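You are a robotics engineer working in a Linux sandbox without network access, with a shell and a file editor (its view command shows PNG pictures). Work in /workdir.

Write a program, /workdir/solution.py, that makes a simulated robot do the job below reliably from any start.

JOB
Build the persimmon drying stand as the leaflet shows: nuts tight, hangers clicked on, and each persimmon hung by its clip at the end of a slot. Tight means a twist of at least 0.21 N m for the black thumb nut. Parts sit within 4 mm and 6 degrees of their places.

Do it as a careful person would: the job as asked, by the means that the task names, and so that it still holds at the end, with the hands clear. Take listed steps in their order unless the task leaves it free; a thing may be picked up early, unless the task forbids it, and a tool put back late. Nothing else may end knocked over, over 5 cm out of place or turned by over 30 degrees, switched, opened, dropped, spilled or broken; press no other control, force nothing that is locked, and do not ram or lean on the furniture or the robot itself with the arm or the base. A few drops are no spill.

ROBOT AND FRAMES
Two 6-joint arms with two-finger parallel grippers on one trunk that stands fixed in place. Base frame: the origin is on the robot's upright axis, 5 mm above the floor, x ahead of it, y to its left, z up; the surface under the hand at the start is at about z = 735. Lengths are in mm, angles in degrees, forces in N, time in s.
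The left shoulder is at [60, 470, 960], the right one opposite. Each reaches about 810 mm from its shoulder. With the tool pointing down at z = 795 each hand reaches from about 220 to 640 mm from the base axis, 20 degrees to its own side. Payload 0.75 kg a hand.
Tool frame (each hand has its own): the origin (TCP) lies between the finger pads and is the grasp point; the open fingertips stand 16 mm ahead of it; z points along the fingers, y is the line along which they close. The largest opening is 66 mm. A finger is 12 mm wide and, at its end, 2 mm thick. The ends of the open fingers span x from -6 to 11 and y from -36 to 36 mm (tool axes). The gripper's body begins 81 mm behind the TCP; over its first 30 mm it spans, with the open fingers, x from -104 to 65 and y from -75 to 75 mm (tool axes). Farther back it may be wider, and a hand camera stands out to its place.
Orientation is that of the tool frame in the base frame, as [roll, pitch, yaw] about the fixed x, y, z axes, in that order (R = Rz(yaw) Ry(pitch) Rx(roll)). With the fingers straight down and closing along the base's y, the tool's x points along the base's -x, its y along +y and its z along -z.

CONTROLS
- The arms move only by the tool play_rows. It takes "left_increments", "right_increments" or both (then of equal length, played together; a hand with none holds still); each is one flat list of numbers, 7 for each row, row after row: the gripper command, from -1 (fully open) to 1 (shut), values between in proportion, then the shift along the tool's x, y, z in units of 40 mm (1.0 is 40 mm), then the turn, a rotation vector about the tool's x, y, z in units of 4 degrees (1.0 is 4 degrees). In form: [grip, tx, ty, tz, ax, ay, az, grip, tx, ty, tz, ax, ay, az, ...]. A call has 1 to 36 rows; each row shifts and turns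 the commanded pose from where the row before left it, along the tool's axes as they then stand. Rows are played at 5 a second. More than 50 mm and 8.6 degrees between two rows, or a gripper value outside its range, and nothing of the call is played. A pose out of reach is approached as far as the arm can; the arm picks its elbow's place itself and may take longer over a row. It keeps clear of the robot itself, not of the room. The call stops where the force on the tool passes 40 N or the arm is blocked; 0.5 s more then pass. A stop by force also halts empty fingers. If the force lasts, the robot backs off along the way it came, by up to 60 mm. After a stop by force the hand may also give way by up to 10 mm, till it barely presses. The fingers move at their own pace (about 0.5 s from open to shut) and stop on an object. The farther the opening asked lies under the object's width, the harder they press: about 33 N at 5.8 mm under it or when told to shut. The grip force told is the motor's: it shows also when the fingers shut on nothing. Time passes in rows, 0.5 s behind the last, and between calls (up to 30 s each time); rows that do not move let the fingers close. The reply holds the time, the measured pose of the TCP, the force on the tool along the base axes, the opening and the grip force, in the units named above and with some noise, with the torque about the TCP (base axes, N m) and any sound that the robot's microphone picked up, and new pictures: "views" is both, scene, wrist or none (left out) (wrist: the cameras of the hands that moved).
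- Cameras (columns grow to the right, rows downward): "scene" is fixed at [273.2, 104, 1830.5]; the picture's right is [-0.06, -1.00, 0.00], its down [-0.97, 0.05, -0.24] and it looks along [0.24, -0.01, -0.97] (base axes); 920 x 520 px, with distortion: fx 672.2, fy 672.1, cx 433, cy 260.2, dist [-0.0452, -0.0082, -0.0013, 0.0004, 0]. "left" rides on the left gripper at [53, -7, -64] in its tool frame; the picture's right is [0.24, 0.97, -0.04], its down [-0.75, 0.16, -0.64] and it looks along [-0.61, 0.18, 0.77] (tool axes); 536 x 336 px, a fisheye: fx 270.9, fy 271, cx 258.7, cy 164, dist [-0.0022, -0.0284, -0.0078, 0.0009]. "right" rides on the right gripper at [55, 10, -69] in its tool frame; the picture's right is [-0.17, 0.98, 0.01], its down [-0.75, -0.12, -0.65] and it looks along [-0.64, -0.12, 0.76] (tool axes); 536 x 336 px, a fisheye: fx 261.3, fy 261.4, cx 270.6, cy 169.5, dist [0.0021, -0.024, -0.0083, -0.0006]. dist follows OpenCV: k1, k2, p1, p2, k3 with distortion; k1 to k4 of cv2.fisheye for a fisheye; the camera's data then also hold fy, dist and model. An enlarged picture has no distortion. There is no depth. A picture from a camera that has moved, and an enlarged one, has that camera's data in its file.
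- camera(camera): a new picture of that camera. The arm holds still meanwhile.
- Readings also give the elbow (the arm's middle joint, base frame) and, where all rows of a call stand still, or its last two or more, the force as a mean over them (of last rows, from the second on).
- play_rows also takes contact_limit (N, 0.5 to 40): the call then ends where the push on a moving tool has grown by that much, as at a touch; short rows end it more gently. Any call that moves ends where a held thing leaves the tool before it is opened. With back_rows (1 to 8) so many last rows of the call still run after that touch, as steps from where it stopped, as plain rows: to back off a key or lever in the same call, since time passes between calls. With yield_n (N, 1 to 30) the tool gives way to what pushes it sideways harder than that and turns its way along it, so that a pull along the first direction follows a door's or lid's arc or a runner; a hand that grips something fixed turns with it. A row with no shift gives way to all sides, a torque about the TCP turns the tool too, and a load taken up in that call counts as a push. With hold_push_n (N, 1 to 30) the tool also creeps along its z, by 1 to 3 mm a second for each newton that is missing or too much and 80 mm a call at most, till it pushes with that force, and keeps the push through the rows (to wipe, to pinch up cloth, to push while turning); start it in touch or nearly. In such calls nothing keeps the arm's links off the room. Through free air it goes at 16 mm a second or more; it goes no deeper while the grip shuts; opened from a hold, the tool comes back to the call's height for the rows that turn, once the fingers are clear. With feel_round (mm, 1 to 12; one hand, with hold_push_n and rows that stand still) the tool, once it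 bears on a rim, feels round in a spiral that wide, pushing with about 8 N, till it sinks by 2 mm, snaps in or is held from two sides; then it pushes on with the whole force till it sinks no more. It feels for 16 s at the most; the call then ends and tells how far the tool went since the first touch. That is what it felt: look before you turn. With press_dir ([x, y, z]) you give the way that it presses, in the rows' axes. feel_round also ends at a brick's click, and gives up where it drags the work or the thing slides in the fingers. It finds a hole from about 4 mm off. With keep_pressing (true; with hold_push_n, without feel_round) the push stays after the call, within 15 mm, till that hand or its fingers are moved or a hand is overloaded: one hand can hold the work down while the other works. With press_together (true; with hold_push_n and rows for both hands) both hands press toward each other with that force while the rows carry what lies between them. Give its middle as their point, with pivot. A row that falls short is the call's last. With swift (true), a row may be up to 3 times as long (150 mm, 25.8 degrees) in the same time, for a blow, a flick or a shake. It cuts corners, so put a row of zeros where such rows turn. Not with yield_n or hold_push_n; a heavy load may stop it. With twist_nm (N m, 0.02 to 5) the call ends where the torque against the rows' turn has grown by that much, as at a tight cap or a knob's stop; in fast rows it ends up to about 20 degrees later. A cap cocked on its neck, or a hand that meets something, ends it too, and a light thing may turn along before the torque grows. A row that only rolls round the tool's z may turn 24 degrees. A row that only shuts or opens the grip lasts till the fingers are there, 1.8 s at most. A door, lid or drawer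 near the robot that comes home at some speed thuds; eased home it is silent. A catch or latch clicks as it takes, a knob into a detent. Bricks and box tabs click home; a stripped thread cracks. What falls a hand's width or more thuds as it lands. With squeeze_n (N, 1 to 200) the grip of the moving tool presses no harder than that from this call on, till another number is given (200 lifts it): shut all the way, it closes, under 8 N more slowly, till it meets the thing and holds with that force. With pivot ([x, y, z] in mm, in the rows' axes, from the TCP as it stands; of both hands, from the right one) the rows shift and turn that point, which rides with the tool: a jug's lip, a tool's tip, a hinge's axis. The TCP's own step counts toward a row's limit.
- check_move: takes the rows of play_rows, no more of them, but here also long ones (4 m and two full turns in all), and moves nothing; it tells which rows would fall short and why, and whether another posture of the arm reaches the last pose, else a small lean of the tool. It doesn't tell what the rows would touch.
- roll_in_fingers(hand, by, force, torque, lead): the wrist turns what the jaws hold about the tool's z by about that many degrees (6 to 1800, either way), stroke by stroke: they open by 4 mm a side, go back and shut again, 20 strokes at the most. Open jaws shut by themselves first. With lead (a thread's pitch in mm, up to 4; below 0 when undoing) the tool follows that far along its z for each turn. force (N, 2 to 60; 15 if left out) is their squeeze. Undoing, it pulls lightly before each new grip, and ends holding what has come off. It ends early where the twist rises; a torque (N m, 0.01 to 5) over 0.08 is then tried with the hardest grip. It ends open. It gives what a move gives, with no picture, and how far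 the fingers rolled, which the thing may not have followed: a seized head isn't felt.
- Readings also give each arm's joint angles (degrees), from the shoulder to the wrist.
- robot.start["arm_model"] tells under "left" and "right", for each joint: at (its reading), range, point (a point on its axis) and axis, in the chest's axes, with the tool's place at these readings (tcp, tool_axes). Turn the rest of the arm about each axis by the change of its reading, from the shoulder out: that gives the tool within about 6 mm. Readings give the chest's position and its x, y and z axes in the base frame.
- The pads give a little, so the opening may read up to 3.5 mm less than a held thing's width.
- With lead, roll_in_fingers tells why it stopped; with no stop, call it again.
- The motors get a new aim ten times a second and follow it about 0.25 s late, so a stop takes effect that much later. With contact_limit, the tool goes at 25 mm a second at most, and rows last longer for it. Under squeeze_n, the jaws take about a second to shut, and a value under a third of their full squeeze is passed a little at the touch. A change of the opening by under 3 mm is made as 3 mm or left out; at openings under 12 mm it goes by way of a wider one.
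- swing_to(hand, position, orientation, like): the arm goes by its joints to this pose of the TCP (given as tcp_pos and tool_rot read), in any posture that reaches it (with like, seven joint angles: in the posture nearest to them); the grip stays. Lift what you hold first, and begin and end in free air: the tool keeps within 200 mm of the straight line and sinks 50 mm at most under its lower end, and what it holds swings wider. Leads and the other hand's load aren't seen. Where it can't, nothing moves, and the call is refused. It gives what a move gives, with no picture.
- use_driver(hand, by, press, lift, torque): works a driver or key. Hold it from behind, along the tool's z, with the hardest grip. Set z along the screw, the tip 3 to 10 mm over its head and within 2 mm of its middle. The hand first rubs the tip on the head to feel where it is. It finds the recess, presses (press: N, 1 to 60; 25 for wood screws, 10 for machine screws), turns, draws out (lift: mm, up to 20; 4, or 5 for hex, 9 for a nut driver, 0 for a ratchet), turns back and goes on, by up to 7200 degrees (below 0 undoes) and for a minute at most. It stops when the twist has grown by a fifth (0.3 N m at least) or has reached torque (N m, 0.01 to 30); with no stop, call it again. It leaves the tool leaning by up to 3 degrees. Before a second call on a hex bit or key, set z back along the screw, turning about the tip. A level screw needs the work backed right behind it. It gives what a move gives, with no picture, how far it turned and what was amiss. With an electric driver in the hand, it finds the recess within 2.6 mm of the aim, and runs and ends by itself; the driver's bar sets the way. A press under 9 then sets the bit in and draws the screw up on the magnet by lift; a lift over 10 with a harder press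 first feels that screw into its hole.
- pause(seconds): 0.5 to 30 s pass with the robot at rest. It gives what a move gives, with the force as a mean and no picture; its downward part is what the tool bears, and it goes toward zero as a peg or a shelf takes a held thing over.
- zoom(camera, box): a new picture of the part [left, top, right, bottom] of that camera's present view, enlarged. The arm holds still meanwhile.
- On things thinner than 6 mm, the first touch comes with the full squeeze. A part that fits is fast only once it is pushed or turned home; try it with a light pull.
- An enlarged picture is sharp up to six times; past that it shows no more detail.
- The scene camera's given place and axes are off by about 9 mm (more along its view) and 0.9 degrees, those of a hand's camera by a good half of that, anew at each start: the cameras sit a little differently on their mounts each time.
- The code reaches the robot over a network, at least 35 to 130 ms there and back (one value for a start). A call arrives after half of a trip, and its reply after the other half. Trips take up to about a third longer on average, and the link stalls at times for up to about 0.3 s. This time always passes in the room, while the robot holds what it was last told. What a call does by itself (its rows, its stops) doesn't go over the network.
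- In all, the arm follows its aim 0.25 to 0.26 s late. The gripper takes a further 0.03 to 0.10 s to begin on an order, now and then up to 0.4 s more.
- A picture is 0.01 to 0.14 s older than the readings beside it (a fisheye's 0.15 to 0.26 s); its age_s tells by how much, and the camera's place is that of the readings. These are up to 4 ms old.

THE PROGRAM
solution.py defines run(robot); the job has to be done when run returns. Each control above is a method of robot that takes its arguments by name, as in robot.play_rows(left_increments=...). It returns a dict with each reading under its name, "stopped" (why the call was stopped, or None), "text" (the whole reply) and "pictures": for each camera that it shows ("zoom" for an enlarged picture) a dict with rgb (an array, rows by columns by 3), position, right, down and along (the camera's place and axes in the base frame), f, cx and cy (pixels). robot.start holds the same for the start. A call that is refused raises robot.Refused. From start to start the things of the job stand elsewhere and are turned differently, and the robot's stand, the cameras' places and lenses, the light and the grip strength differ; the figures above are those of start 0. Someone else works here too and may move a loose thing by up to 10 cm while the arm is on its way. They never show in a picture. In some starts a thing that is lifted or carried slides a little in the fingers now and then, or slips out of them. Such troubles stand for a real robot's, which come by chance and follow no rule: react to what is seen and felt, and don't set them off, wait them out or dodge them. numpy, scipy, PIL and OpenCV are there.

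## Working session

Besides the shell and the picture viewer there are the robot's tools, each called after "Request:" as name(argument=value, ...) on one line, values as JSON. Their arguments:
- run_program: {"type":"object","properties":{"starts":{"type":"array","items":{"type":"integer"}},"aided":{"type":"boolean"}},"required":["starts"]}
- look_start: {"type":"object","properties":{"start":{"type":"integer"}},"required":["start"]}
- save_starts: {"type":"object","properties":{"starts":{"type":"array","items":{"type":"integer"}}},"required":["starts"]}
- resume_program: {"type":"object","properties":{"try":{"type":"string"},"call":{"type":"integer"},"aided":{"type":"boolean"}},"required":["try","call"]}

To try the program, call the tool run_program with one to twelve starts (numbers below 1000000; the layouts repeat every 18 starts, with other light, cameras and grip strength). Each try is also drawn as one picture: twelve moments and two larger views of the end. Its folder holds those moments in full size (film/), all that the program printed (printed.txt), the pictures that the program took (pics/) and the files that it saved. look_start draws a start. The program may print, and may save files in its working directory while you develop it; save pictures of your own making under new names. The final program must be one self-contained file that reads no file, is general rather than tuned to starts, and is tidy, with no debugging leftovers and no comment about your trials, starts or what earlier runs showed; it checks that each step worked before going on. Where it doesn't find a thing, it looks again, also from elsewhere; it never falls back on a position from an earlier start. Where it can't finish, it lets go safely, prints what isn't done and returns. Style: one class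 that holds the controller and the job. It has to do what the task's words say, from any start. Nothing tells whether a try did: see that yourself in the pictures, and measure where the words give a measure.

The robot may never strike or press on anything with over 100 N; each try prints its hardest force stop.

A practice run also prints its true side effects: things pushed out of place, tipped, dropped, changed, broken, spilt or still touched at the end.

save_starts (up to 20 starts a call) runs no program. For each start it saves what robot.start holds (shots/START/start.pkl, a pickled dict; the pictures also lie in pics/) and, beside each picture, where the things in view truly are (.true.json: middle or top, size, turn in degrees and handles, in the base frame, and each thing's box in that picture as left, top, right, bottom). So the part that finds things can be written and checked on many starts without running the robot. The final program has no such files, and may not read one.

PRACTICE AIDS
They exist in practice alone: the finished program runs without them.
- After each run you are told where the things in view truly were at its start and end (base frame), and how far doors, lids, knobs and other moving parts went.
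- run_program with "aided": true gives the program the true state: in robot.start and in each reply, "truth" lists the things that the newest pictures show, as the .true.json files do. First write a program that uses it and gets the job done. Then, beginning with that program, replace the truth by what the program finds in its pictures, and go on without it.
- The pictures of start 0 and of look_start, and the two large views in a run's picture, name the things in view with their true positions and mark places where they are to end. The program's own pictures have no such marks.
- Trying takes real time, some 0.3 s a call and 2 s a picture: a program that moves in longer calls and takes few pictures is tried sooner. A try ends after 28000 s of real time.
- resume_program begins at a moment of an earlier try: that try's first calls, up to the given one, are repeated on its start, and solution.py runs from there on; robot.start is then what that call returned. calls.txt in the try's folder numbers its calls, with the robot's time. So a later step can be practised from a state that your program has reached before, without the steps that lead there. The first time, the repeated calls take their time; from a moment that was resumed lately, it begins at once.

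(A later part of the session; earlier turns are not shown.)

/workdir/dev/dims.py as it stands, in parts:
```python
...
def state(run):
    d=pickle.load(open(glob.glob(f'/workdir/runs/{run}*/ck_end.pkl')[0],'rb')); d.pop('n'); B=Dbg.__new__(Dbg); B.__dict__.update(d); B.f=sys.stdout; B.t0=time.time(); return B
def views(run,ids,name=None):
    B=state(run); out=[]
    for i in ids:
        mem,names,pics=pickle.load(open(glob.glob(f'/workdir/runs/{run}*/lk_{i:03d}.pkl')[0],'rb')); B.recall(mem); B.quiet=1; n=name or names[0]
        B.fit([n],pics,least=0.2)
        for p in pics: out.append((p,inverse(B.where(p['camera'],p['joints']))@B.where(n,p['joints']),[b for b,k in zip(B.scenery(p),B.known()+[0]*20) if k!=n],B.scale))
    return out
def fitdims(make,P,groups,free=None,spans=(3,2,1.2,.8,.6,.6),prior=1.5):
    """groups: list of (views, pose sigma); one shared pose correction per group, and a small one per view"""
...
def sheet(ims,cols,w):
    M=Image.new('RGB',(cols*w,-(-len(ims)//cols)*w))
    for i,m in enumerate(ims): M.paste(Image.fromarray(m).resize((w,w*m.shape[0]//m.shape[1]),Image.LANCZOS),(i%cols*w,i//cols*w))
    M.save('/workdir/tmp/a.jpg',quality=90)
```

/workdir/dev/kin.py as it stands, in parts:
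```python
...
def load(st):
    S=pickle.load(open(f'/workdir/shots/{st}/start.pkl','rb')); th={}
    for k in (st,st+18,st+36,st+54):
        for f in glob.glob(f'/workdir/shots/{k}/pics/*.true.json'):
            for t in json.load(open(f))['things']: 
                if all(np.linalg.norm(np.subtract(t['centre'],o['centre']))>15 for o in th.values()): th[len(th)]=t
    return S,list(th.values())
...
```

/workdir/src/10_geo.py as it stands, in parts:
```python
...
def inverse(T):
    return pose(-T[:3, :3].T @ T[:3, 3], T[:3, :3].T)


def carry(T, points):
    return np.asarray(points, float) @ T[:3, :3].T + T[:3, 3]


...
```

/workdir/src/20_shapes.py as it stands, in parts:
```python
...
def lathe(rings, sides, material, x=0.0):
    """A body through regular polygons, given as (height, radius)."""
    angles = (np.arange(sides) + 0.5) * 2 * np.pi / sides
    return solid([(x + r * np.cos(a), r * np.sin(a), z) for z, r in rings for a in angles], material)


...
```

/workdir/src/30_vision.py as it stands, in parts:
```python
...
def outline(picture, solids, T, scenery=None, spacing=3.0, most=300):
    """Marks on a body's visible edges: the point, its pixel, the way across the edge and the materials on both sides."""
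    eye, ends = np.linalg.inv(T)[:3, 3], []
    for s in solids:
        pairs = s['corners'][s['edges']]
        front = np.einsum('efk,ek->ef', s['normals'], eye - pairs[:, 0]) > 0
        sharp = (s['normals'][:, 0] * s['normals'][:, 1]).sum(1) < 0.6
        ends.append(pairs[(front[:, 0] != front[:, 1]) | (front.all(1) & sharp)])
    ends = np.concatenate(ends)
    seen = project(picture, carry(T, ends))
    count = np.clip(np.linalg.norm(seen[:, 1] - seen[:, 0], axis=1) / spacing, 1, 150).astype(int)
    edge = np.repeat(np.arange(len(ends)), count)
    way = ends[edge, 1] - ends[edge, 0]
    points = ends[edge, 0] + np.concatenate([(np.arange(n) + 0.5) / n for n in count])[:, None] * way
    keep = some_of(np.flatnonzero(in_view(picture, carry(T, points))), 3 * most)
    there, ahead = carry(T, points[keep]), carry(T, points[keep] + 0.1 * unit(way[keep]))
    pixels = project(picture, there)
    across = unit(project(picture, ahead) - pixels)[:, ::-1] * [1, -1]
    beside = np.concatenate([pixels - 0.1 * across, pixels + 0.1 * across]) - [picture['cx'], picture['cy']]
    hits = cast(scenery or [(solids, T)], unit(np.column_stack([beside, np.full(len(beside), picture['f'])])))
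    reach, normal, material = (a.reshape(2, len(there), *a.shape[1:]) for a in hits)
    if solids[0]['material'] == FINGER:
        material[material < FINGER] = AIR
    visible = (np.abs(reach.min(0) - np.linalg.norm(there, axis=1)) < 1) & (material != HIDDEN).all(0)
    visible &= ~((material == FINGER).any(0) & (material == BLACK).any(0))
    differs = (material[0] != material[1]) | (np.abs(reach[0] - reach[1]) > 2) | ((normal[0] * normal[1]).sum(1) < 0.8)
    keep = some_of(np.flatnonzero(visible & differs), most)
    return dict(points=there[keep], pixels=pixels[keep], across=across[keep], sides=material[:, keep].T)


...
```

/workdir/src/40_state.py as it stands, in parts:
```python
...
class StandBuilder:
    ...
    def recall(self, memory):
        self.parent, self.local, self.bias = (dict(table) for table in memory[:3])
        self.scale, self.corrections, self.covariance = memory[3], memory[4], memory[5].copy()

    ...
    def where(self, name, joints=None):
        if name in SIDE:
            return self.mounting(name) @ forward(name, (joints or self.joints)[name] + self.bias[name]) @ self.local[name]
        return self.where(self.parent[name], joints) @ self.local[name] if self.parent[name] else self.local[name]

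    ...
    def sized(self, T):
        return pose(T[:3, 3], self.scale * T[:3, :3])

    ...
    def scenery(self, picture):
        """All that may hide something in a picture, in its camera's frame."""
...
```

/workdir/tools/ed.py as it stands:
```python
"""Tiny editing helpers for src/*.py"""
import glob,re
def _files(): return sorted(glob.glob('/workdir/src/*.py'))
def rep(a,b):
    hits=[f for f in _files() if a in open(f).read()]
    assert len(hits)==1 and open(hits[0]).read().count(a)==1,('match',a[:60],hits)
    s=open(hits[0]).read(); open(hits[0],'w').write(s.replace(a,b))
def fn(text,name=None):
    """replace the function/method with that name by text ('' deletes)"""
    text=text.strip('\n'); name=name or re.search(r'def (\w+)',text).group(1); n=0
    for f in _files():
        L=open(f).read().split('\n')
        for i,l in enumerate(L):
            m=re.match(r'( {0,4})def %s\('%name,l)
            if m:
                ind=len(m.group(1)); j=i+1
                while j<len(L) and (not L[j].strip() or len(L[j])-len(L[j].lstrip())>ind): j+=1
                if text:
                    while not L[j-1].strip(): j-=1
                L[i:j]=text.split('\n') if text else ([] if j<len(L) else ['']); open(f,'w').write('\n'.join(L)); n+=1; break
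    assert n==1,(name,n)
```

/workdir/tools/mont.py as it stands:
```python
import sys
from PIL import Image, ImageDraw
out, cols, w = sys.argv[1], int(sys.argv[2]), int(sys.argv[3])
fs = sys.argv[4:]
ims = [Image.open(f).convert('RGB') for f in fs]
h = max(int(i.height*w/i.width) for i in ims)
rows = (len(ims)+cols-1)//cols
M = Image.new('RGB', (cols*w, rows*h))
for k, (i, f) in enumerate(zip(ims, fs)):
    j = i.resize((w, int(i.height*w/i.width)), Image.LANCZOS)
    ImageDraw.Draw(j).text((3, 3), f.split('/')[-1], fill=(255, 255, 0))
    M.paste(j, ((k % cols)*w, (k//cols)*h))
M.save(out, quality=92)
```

View /workdir/tmp/a.jpg

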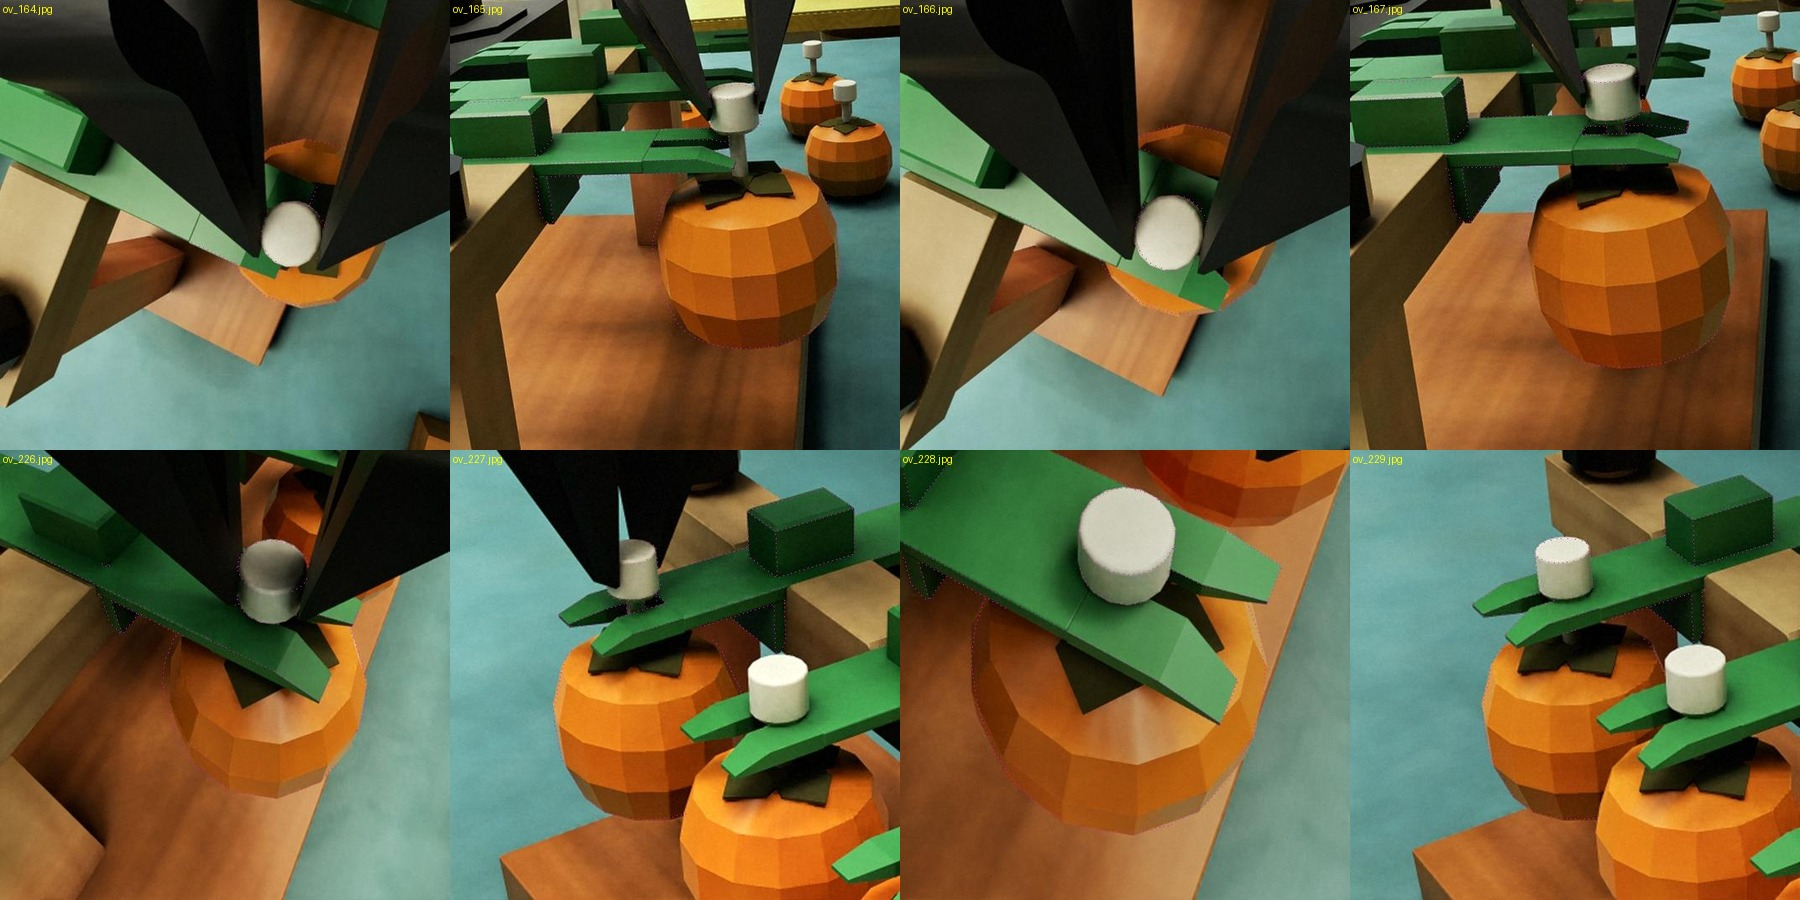

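View /workdir/runs/031_start0/film.png

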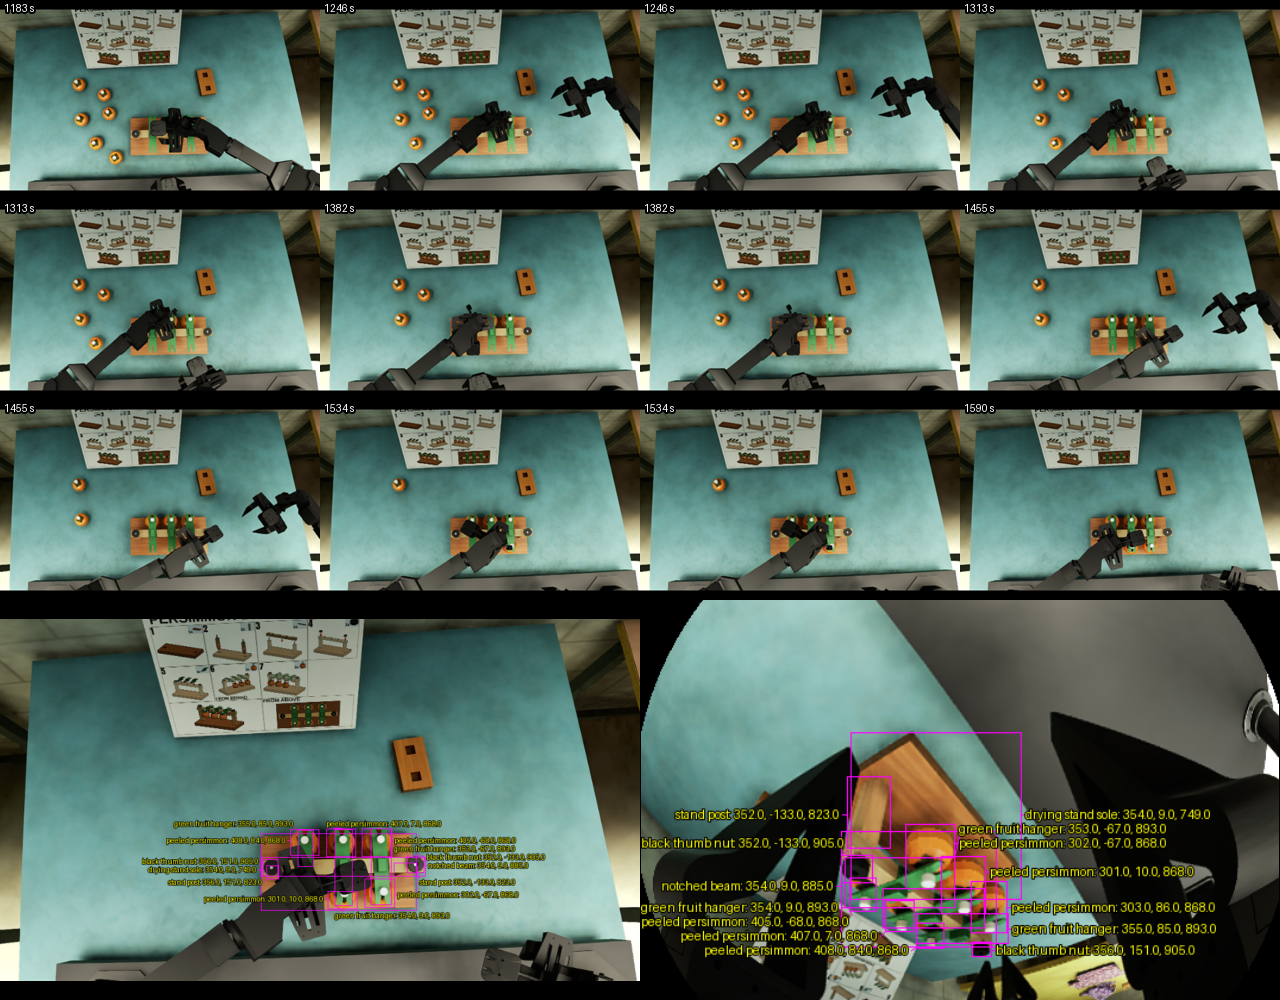

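```bash
cd /workdir; cat dev/dims.py; cat dev/kin.py; python3 - <<'EOF'
from PIL import Image
import pickle
import numpy as np
ims=[]
for i,k,box in ((166,1,None),(228,0,None)):
    b,n,p=pickle.load(open(f'runs/031_start0/lk_{i}.pkl','rb'))
    print(p[k]['rgb'].shape)
EOF
python3 tools/mont.py tmp/a.jpg 2 760 runs/031_start0/ov_165.jpg runs/031_start0/ov_228.jpg
```

```text
"""Fit shape parameters to look pictures."""
from dbg import *
from scipy.optimize import least_squares
def state(run):
    d=pickle.load(open(glob.glob(f'/workdir/runs/{run}*/ck_end.pkl')[0],'rb')); d.pop('n'); B=Dbg.__new__(Dbg); B.__dict__.update(d); B.f=sys.stdout; B.t0=time.time(); return B
def views(run,ids,name=None):
    B=state(run); out=[]
    for i in ids:
        mem,names,pics=pickle.load(open(glob.glob(f'/workdir/runs/{run}*/lk_{i:03d}.pkl')[0],'rb')); B.recall(mem); B.quiet=1; n=name or names[0]
        B.fit([n],pics,least=0.2)
        for p in pics: out.append((p,inverse(B.where(p['camera'],p['joints']))@B.where(n,p['joints']),[b for b,k in zip(B.scenery(p),B.known()+[0]*20) if k!=n],B.scale))
    return out
def fitdims(make,P,groups,free=None,spans=(3,2,1.2,.8,.6,.6),prior=1.5):
    """groups: list of (views, pose sigma); one shared pose correction per group, and a small one per view"""
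    P=dict(P); keys=free or list(P); V=[(g,v) for g,(vs,_) in enumerate(groups) for v in vs]; k=len(keys); x0=np.r_[[P[a] for a in keys],np.zeros(6*len(groups)+3*len(V))]; x=x0.copy()
    sig=np.r_[[prior]*k,np.concatenate([np.ones(6)*s for _,s in groups]),[.3]*(3*len(V))]
    def T_of(x,i):
        g,(p,T,_,s)=V[i]; d=x[k+6*g:k+6*g+6]; e=x[k+6*len(groups)+3*i:][:3]; return T@pose(d[:3]+e,turn(d[3:])*s)
    def corners(x): return np.concatenate([s['corners'] for s in make(**{**P,**dict(zip(keys,x))})])
    for span in spans:
        S=make(**{**P,**dict(zip(keys,x))}); C=corners(x); off=np.cumsum([0]+[len(s['corners']) for s in S]); E=np.concatenate([s['edges']+o for s,o in zip(S,off)])
        dC=np.array([(corners(x+.01*np.eye(len(x))[j])-C)/.01 for j in range(k)]); xa=x.copy(); M=[]
        for i,(g,(p,_,rest,_)) in enumerate(V):
            T=T_of(x,i); m=outline(p,S,T,rest+[(S,T)],most=500,spacing=4); L=carry(np.linalg.inv(T),m['points']); a,b=C[E[:,0]],C[E[:,1]]
            t=np.clip(((L[:,None]-a)*(b-a)).sum(2)/((b-a)**2).sum(1),0,1); e=np.linalg.norm(L[:,None]-a-t[...,None]*(b-a),axis=2).argmin(1); t=t[np.arange(len(e)),e]
            den=p['f']/m['points'][:,2]; w,st=edges_near(p,m,span*np.median(den)); st=st*np.exp(-2*(w/den[:,None]/span)**2); j=st.argmax(1); r=np.arange(len(j))
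            M.append((E[e],t[:,None],m['pixels']+w[r,j][:,None]*m['across'],m['across']*(np.sqrt(st[r,j])/den)[:,None]))
        def res(x):
            Cx=C+np.tensordot(x[:k]-xa[:k],dC,1)
            return np.concatenate([((project(V[i][1][0],carry(T_of(x,i),Cx[e[:,0]]*(1-t)+Cx[e[:,1]]*t))-px)*ac).sum(1)/span*3 for i,(e,t,px,ac) in enumerate(M)]+[(x-x0)/sig*.3]*10)
        x=least_squares(res,x,loss='cauchy',max_nfev=12).x
    print({a:round(float(v),2) for a,v in zip(keys,x)}); print(x[k:k+6*len(groups)].reshape(-1,6))
    S=make(**{**P,**dict(zip(keys,x))}); ims=[]
    for i,(g,(p,_,rest,_)) in enumerate(V):
        im=p['rgb'].copy(); T=T_of(x,i)
        for u,v in np.round(outline(p,S,T,rest+[(S,T)],most=900,spacing=5)['pixels']).astype(int): im[v,u]=(255,0,255)
        ims.append(im[::-1,::-1])
    return ims
def sheet(ims,cols,w):
    M=Image.new('RGB',(cols*w,-(-len(ims)//cols)*w))
    for i,m in enumerate(ims): M.paste(Image.fromarray(m).resize((w,w*m.shape[0]//m.shape[1]),Image.LANCZOS),(i%cols*w,i//cols*w))
    M.save('/workdir/tmp/a.jpg',quality=90)
"""Kinematic dry run of the plans on all layouts, from truth."""
from dbg import *
import json,re
def load(st):
    S=pickle.load(open(f'/workdir/shots/{st}/start.pkl','rb')); th={}
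    for k in (st,st+18,st+36,st+54):
        for f in glob.glob(f'/workdir/shots/{k}/pics/*.true.json'):
            for t in json.load(open(f))['things']: 
                if all(np.linalg.norm(np.subtract(t['centre'],o['centre']))>15 for o in th.values()): th[len(th)]=t
    return S,list(th.values())
class Kin(Dbg):
    def __init__(s,st):
        S,tr=load(st); super().__init__(types.SimpleNamespace(start=S),None)
        so=[t for t in tr if 'sole' in t['name']][0]; s.scale=so['size'][0]/330; s.put('table',None,flat_pose(0,0,so['foot_top_z'][0])); s.notes=[]
        for k,c,yaw,_ in truth_things(tr):
            n=[n for n in s.parts if kind_of(n)==k and n not in s.parent][0]; s.put(n,'table',flat_pose(*c[:2],26*s.scale*(k=='post'),yaw))
        if 'block' not in s.parent:
            a,b=(s.where(n)[:3,3] for n in s.known('post')); s.put('block','table',flat_pose(*(a+b)[:2]/2,0,np.degrees(np.arctan2(*(b-a)[1::-1]))))
        s.face('sole',90)
    def carry_over(s,name,plan,entry):
        hand,grip,width,end=plan; q0=s.angles(hand,s.where(name)@grip); q1=s.angles(hand,end)
        s.notes.append(f"{name[:2]}{hand[0].upper()}{180-tilt_of(end):.0f}({q0[2]:.0f},{q0[4]:.0f}>{q1[2]:.0f},{q1[4]:.0f})")
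        s.put(name,'table',inverse(s.where('table'))@end@inverse(grip)); s.last=name
        if np.allclose(entry,LIFT): raise StopIteration
        return hand
    def set_down(s,name,places,parent='table',**k):
        try: return super().set_down(name,places,parent,**k)
        except StopIteration: s.notes[-1]='*'+s.notes[-1]; s.put(name,parent,inverse(s.where(parent))@s.where(name)); return True
    def get(s,kind,goal,entry,**k):
        try: s.fetch(kind,goal,entry,**k)
        except RuntimeError as e:
            s.last=[n for n in s.known(kind) if n not in s.fitted.values()][0]; s.notes.append(f'FAIL {s.last} {s.where(s.last)[:2,3]}'); s.put(s.last,'table',inverse(s.where('table'))@goal)
        s.fitted[s.last]=s.last
if __name__=='__main__':
  for st in map(int,sys.argv[1:]):
    t=time.time(); B=Kin(st); way=B.towing_way()
    try: B.clear_way(way)
    except RuntimeError as e: B.notes.append('FAIL '+str(e))
    for h in SIDE:
        P=B.towing_poses(h,way); B.notes.append(f"tow{180-tilt_of(P[0]):.0f}/{strain(B.angles(h,np.array(P))).max():.1f}/{min(B.room(B.obstacles(['sole','beam']),carry(T,PALM_SKIN)) for T in P):.0f}")
    B.put('sole','table',inverse(B.where('table'))@way[-1]); B.notes.append(f'y{way[-1][1,3]:.0f}')
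    B.within_reach('nut',B.seat('sole',SPAN,0,SOLE_TOP+POST_TOP+BEAM_TOP),30*UP,True)
    for s in (-1,1): B.get('post',B.seat('sole',s*SPAN,0,SOLE_TOP),41*UP)
    B.get('beam',B.seat('sole',0,0,SOLE_TOP+POST_TOP),50*UP); B.face('beam',90)
    for s in (-1,1): B.get('nut',B.seat('beam',s*SPAN,0,BEAM_TOP),30*UP,straight=True)
    for k in (1,0,-1): B.get('hanger',B.seat('beam',k*PITCH,0,NOTCH_FLOOR-PLATE_LOW,90),35*UP)
    for s in (-1,1):
        for k in (-1,0,1): B.get('persimmon',B.seat('beam',k*PITCH,s*49,NOTCH_FLOOR+4-HEAD_LOW+4),-s*45*X)
    print(st,round(time.time()-t),*[n if st==0 or n[0] in '*Fty' or n[:2]=='po' else n.split('(')[0] for n in B.notes])
(536, 536, 3)
(536, 536, 3)
```

View /workdir/tmp/a.jpg

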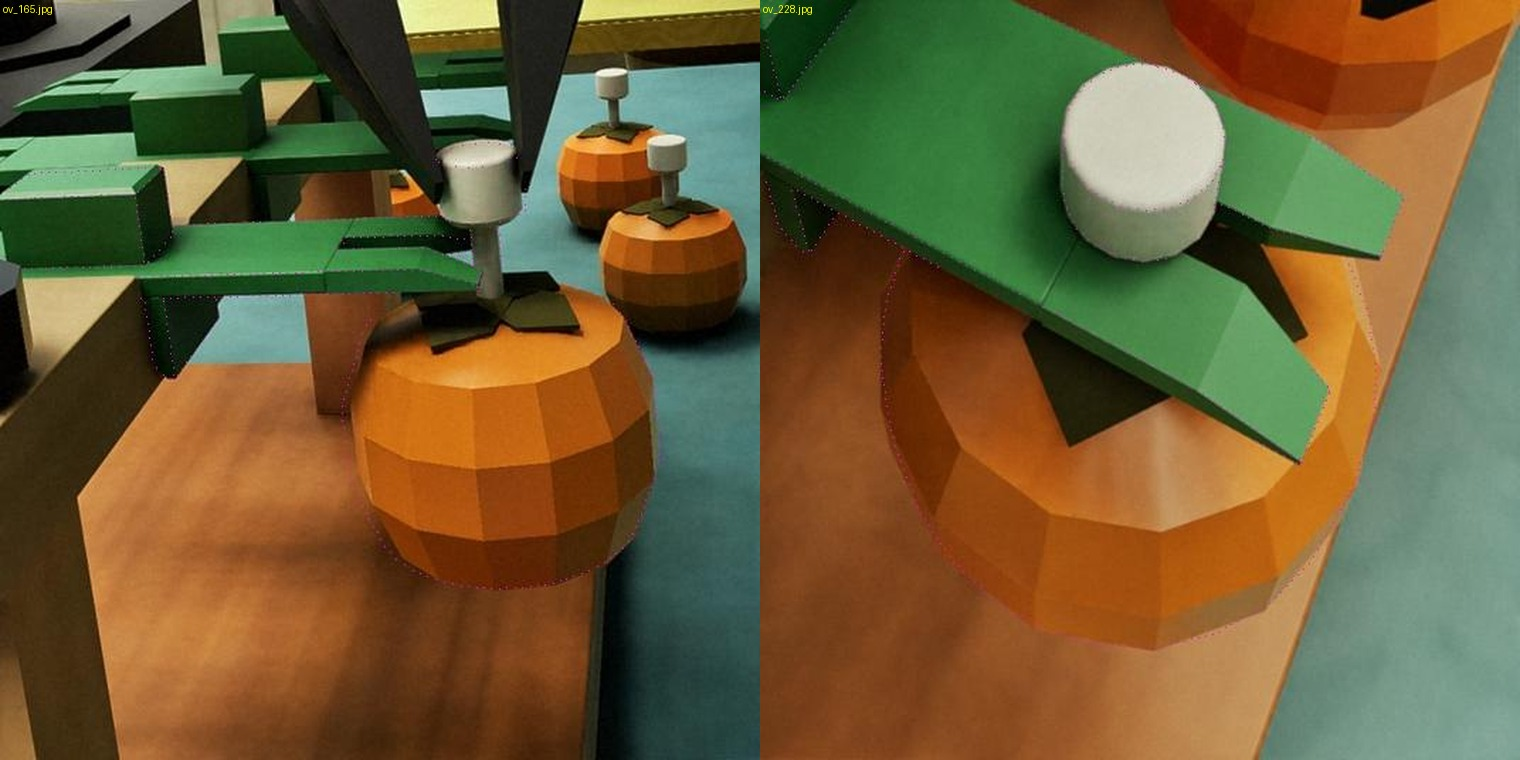

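```bash
cd /workdir; python3 - <<'EOF'
import sys; sys.path.insert(0,'tools')
from ed import *
rep('''    if solids[0]['material'] == FINGER:
        material[material < FINGER] = AIR
''','''    if solids[0]['material'] == FINGER:
        material[material < FINGER] = AIR
    elif solids[0]['material'] != BLACK:
        material[(material == HIDDEN) & (reach > reach.min(0) + 3)] = AIR
''')
EOF
cd dev; python3 - <<'EOF'
from dims import *
ids=sorted(int(f[-7:-4]) for f in glob.glob('/workdir/runs/031*/lk_*.pkl')); print(ids)
def make(r0,z1,r1,z2,r2,z3,r3,z4,r4,z0,hr,hl,ht,sr,b):
    return [lathe([(z0,r0),(z1,r1),(z2,r2),(z3,r3),(z4,r4),(49.5,10)],28,ORANGE),SHAPES['persimmon'][1],lathe([(50,sr),(hl,sr)],12,WHITE),lathe([(hl,hr),(ht,hr)],20,WHITE)]
P=dict(r0=11.6,z1=6.7,r1=23.4,z2=18,r2=27.8,z3=31,r3=28,z4=44,r4=23.3,z0=0,hr=7.42,hl=66,ht=76,sr=2.5,b=0)
sel=[i for k,i in enumerate(ids) if k%7 in(3,6)]
G=[(views('031',[i]),[.5,.5,.3,.5,.5,.01]) for i in sel]
ims=fitdims(make,P,G,[k for k in P if k not in('hl','b')],spans=(3,2,1.5,1.5,1.5))
sheet(ims[::2][:4]+ims[1::2][:4],4,450)
EOF
```

```text
[158, 159, 160, 162, 164, 166, 168, 170, 171, 172, 174, 176, 178, 180, 182, 183, 184, 186, 188, 190, 192, 194, 195, 196, 198, 200, 202, 204, 206, 207, 208, 210, 212, 214, 216, 218, 219, 220, 222, 224, 226, 228]
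{'r0': 11.6, 'z1': 6.01, 'r1': 23.13, 'z2': 17.37, 'r2': 27.79, 'z3': 31.13, 'r3': 28.09, 'z4': 43.59, 'r4': 23.65, 'z0': 0.0, 'hr': 7.44, 'ht': 76.14, 'sr': 2.47}
[[ 0.1   0.15 -0.   -0.25 -1.02 -0.  ]
 [-0.08  0.27  0.23  0.23  0.08 -0.  ]
 [-0.19  0.04 -0.17 -0.03  0.09 -0.  ]
 [-0.2   0.15  0.21  0.1   0.17 -0.  ]
 [-0.07 -0.05  0.24 -0.24 -0.08  0.  ]
 [-0.1  -0.03  0.2  -0.18  0.08 -0.  ]
 [-0.63 -0.19 -0.05  0.17  1.15 -0.  ]
 [ 0.17  0.02  0.33 -0.08 -0.3  -0.  ]
 [ 0.26  0.28 -0.15  0.07  0.07  0.  ]
 [-0.14 -0.02  0.67  0.57 -0.18  0.  ]
 [-0.17  0.15  0.01  0.02  0.05 -0.  ]
 [ 0.05  0.11  0.16  0.05 -0.22 -0.  ]]
```

```bash
cd /workdir; grep -A16 'PICK persimmon 3' runs/031_start0/log.txt | sed 's/persimmon/p/g; s/hanger/h/g' | cut -c1-150; tools/ov 031 4 450 171 183 207 219 182 184 185 191
```

```text
[ 135  1315] PICK p 3 left lean 15 w 15.76
p 3@182l:0.86 [ 144  1333] look p 3 d[-0.3 0.7 0.2]0.1 e[5.5 -1.0 1.8 0.0 0.0]
[ 146  1337] settle 2 [-1.7 2.1 -4.9] [-0.1 -0.5 0.5] 0.08
p 3@183l:0.51 p 3@183l:0.65 [ 151  1342] look p 3 d[-0.8 0.3 7.0]2.6 e[6.6 -1.6 -5.9 0.0 2.4]
[ 151  1342] held 14.3 [-5.5 0.5 3.8] [0.1 2.5 -0.1]
p 3@184l,185r:0.00 p 3@184l,185r:0.00 h 3@184l,185r:0.76 [ 170  1359] look h 3 d[0.1 -0.3 0.0]0.3 e[4.4 -1.7 0.2 -0.8 -0.9]
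p 3@186l,187r:0.00 p 3@186l,187r:0.00 h 3@186l,187r:0.75 [ 174  1362] look h 3 d[0.0 0.0 0.0]0.0 e[4.5 -1.6 0.2 -0.8 -0.9]
[ 178  1368] creep 6 [-0.4 -0.2 0.5] 0.7
p 3@188l,189r:0.00 p 3@188l,189r:0.00 h 3@188l,189r:0.74 [ 180  1368] look h 3 d[-0.0 0.0 -0.0]0.0 e[4.4 -1.8 0.2 -0.8 -0.9]
[ 187  1375] creep 8 [-0.4 -0.2 0.3] 0.53
p 3@190l,191r:0.00 p 3@190l,191r:0.00 h 3@190l,191r:0.76 [ 189  1375] look h 3 d[0.0 0.0 -0.0]0.0 e[4.2 -1.6 0.2 -0.7 -0.9]
[ 192  1379] creep 4 [-0.4 -0.3 0.8] 0.56
[ 199  1382] push 4 -5.28 [-1.9 -0.0 5.4]
p 3@192l,193r:0.73 h 3@192l,193r:0.77 [ 205  1387] look p 3 d[-1.8 0.1 6.2]1.7 e[3.0 -1.7 0.6 0.0 0.2] h 3 d[-0.0 0.0 0.0]0.0 e[3.1 -1.7 0.3 -0.8 -0.8
[ 205  1387] CK fruit11 915
[ 207  1387] PICK p 1 left lean 15 w 15.76
p 1@194l:0.85 [ 215  1402] look p 1 d[-0.1 0.6 0.3]0.8 e[5.3 -2.3 1.6 0.0 0.1]
```

View /workdir/tmp/a.jpg

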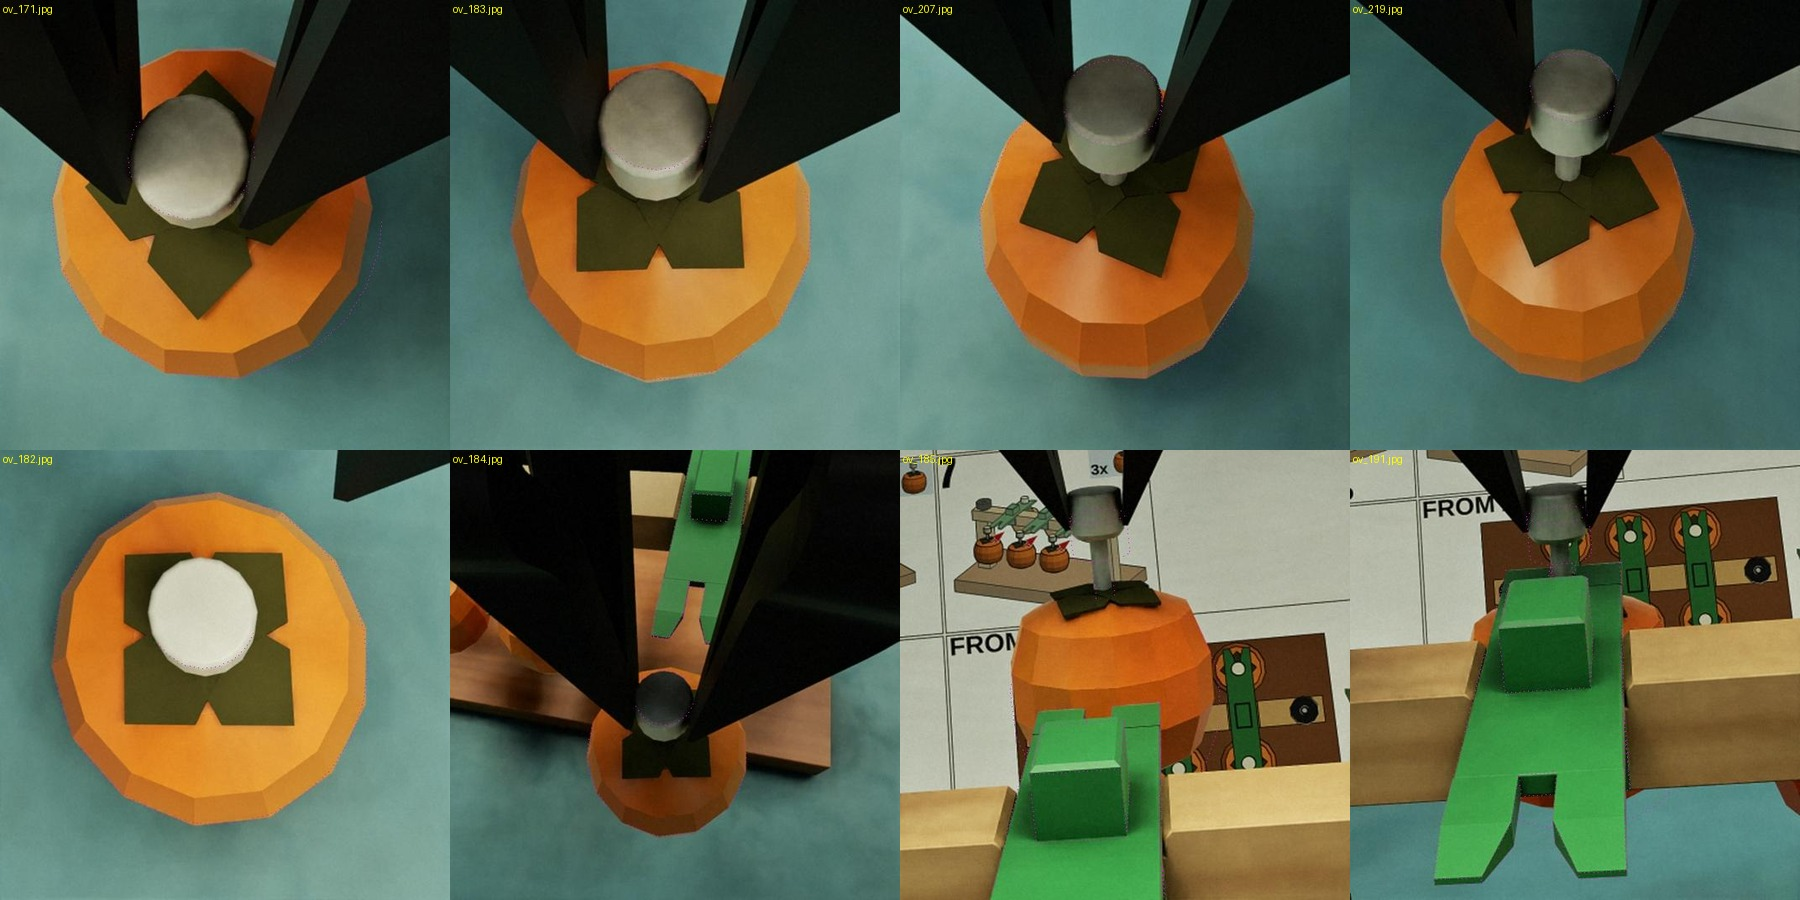

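```bash
cd /workdir/dev; python3 - <<'EOF'
from dims import *
B=state('031'); print(B.scale,[t['size'] for t in B.truth if 'pers' in t['name']])
def lk(i): return pickle.load(open(f'/workdir/runs/031_start0/lk_{i:03d}.pkl','rb'))
ims=[]
for a,b in ((159,166),(171,178),(195,202),(207,214),(219,226)):
    mem,names,_=lk(b); _,_,pics=lk(a); B.recall(mem); p=pics[0]; n=names[0]
    print(n,carry(B.sized(B.local[n]),(0,0,73)))
    im=p['rgb'].copy(); view=inverse(B.where(p['camera'],p['joints']))
    m=outline(p,SHAPES['persimmon'],view@B.sized(B.where(n,p['joints'])),B.scenery(p),most=500,spacing=5)
    for u,v in np.round(m['pixels']).astype(int): im[v:v+2,u:u+2]=(255,0,255)
    ims.append(im[::-1,::-1])
sheet(ims[1:],2,700)
EOF
```

```text
1.0504630943542905 [[60.0, 60.0, 80.0], [60.0, 60.0, 80.0], [60.0, 60.0, 80.0], [60.0, 60.0, 80.0], [60.0, 60.0, 80.0], [60.0, 60.0, 80.0]]
persimmon 2 [ 2.08 -0.68 12.35]
persimmon 4 [ 1.76  0.36 13.18]
persimmon 1 [ 3.88 -0.1  14.96]
persimmon 5 [ 0.98  0.52 14.87]
persimmon 6 [ 0.39 -0.11 13.28]
```

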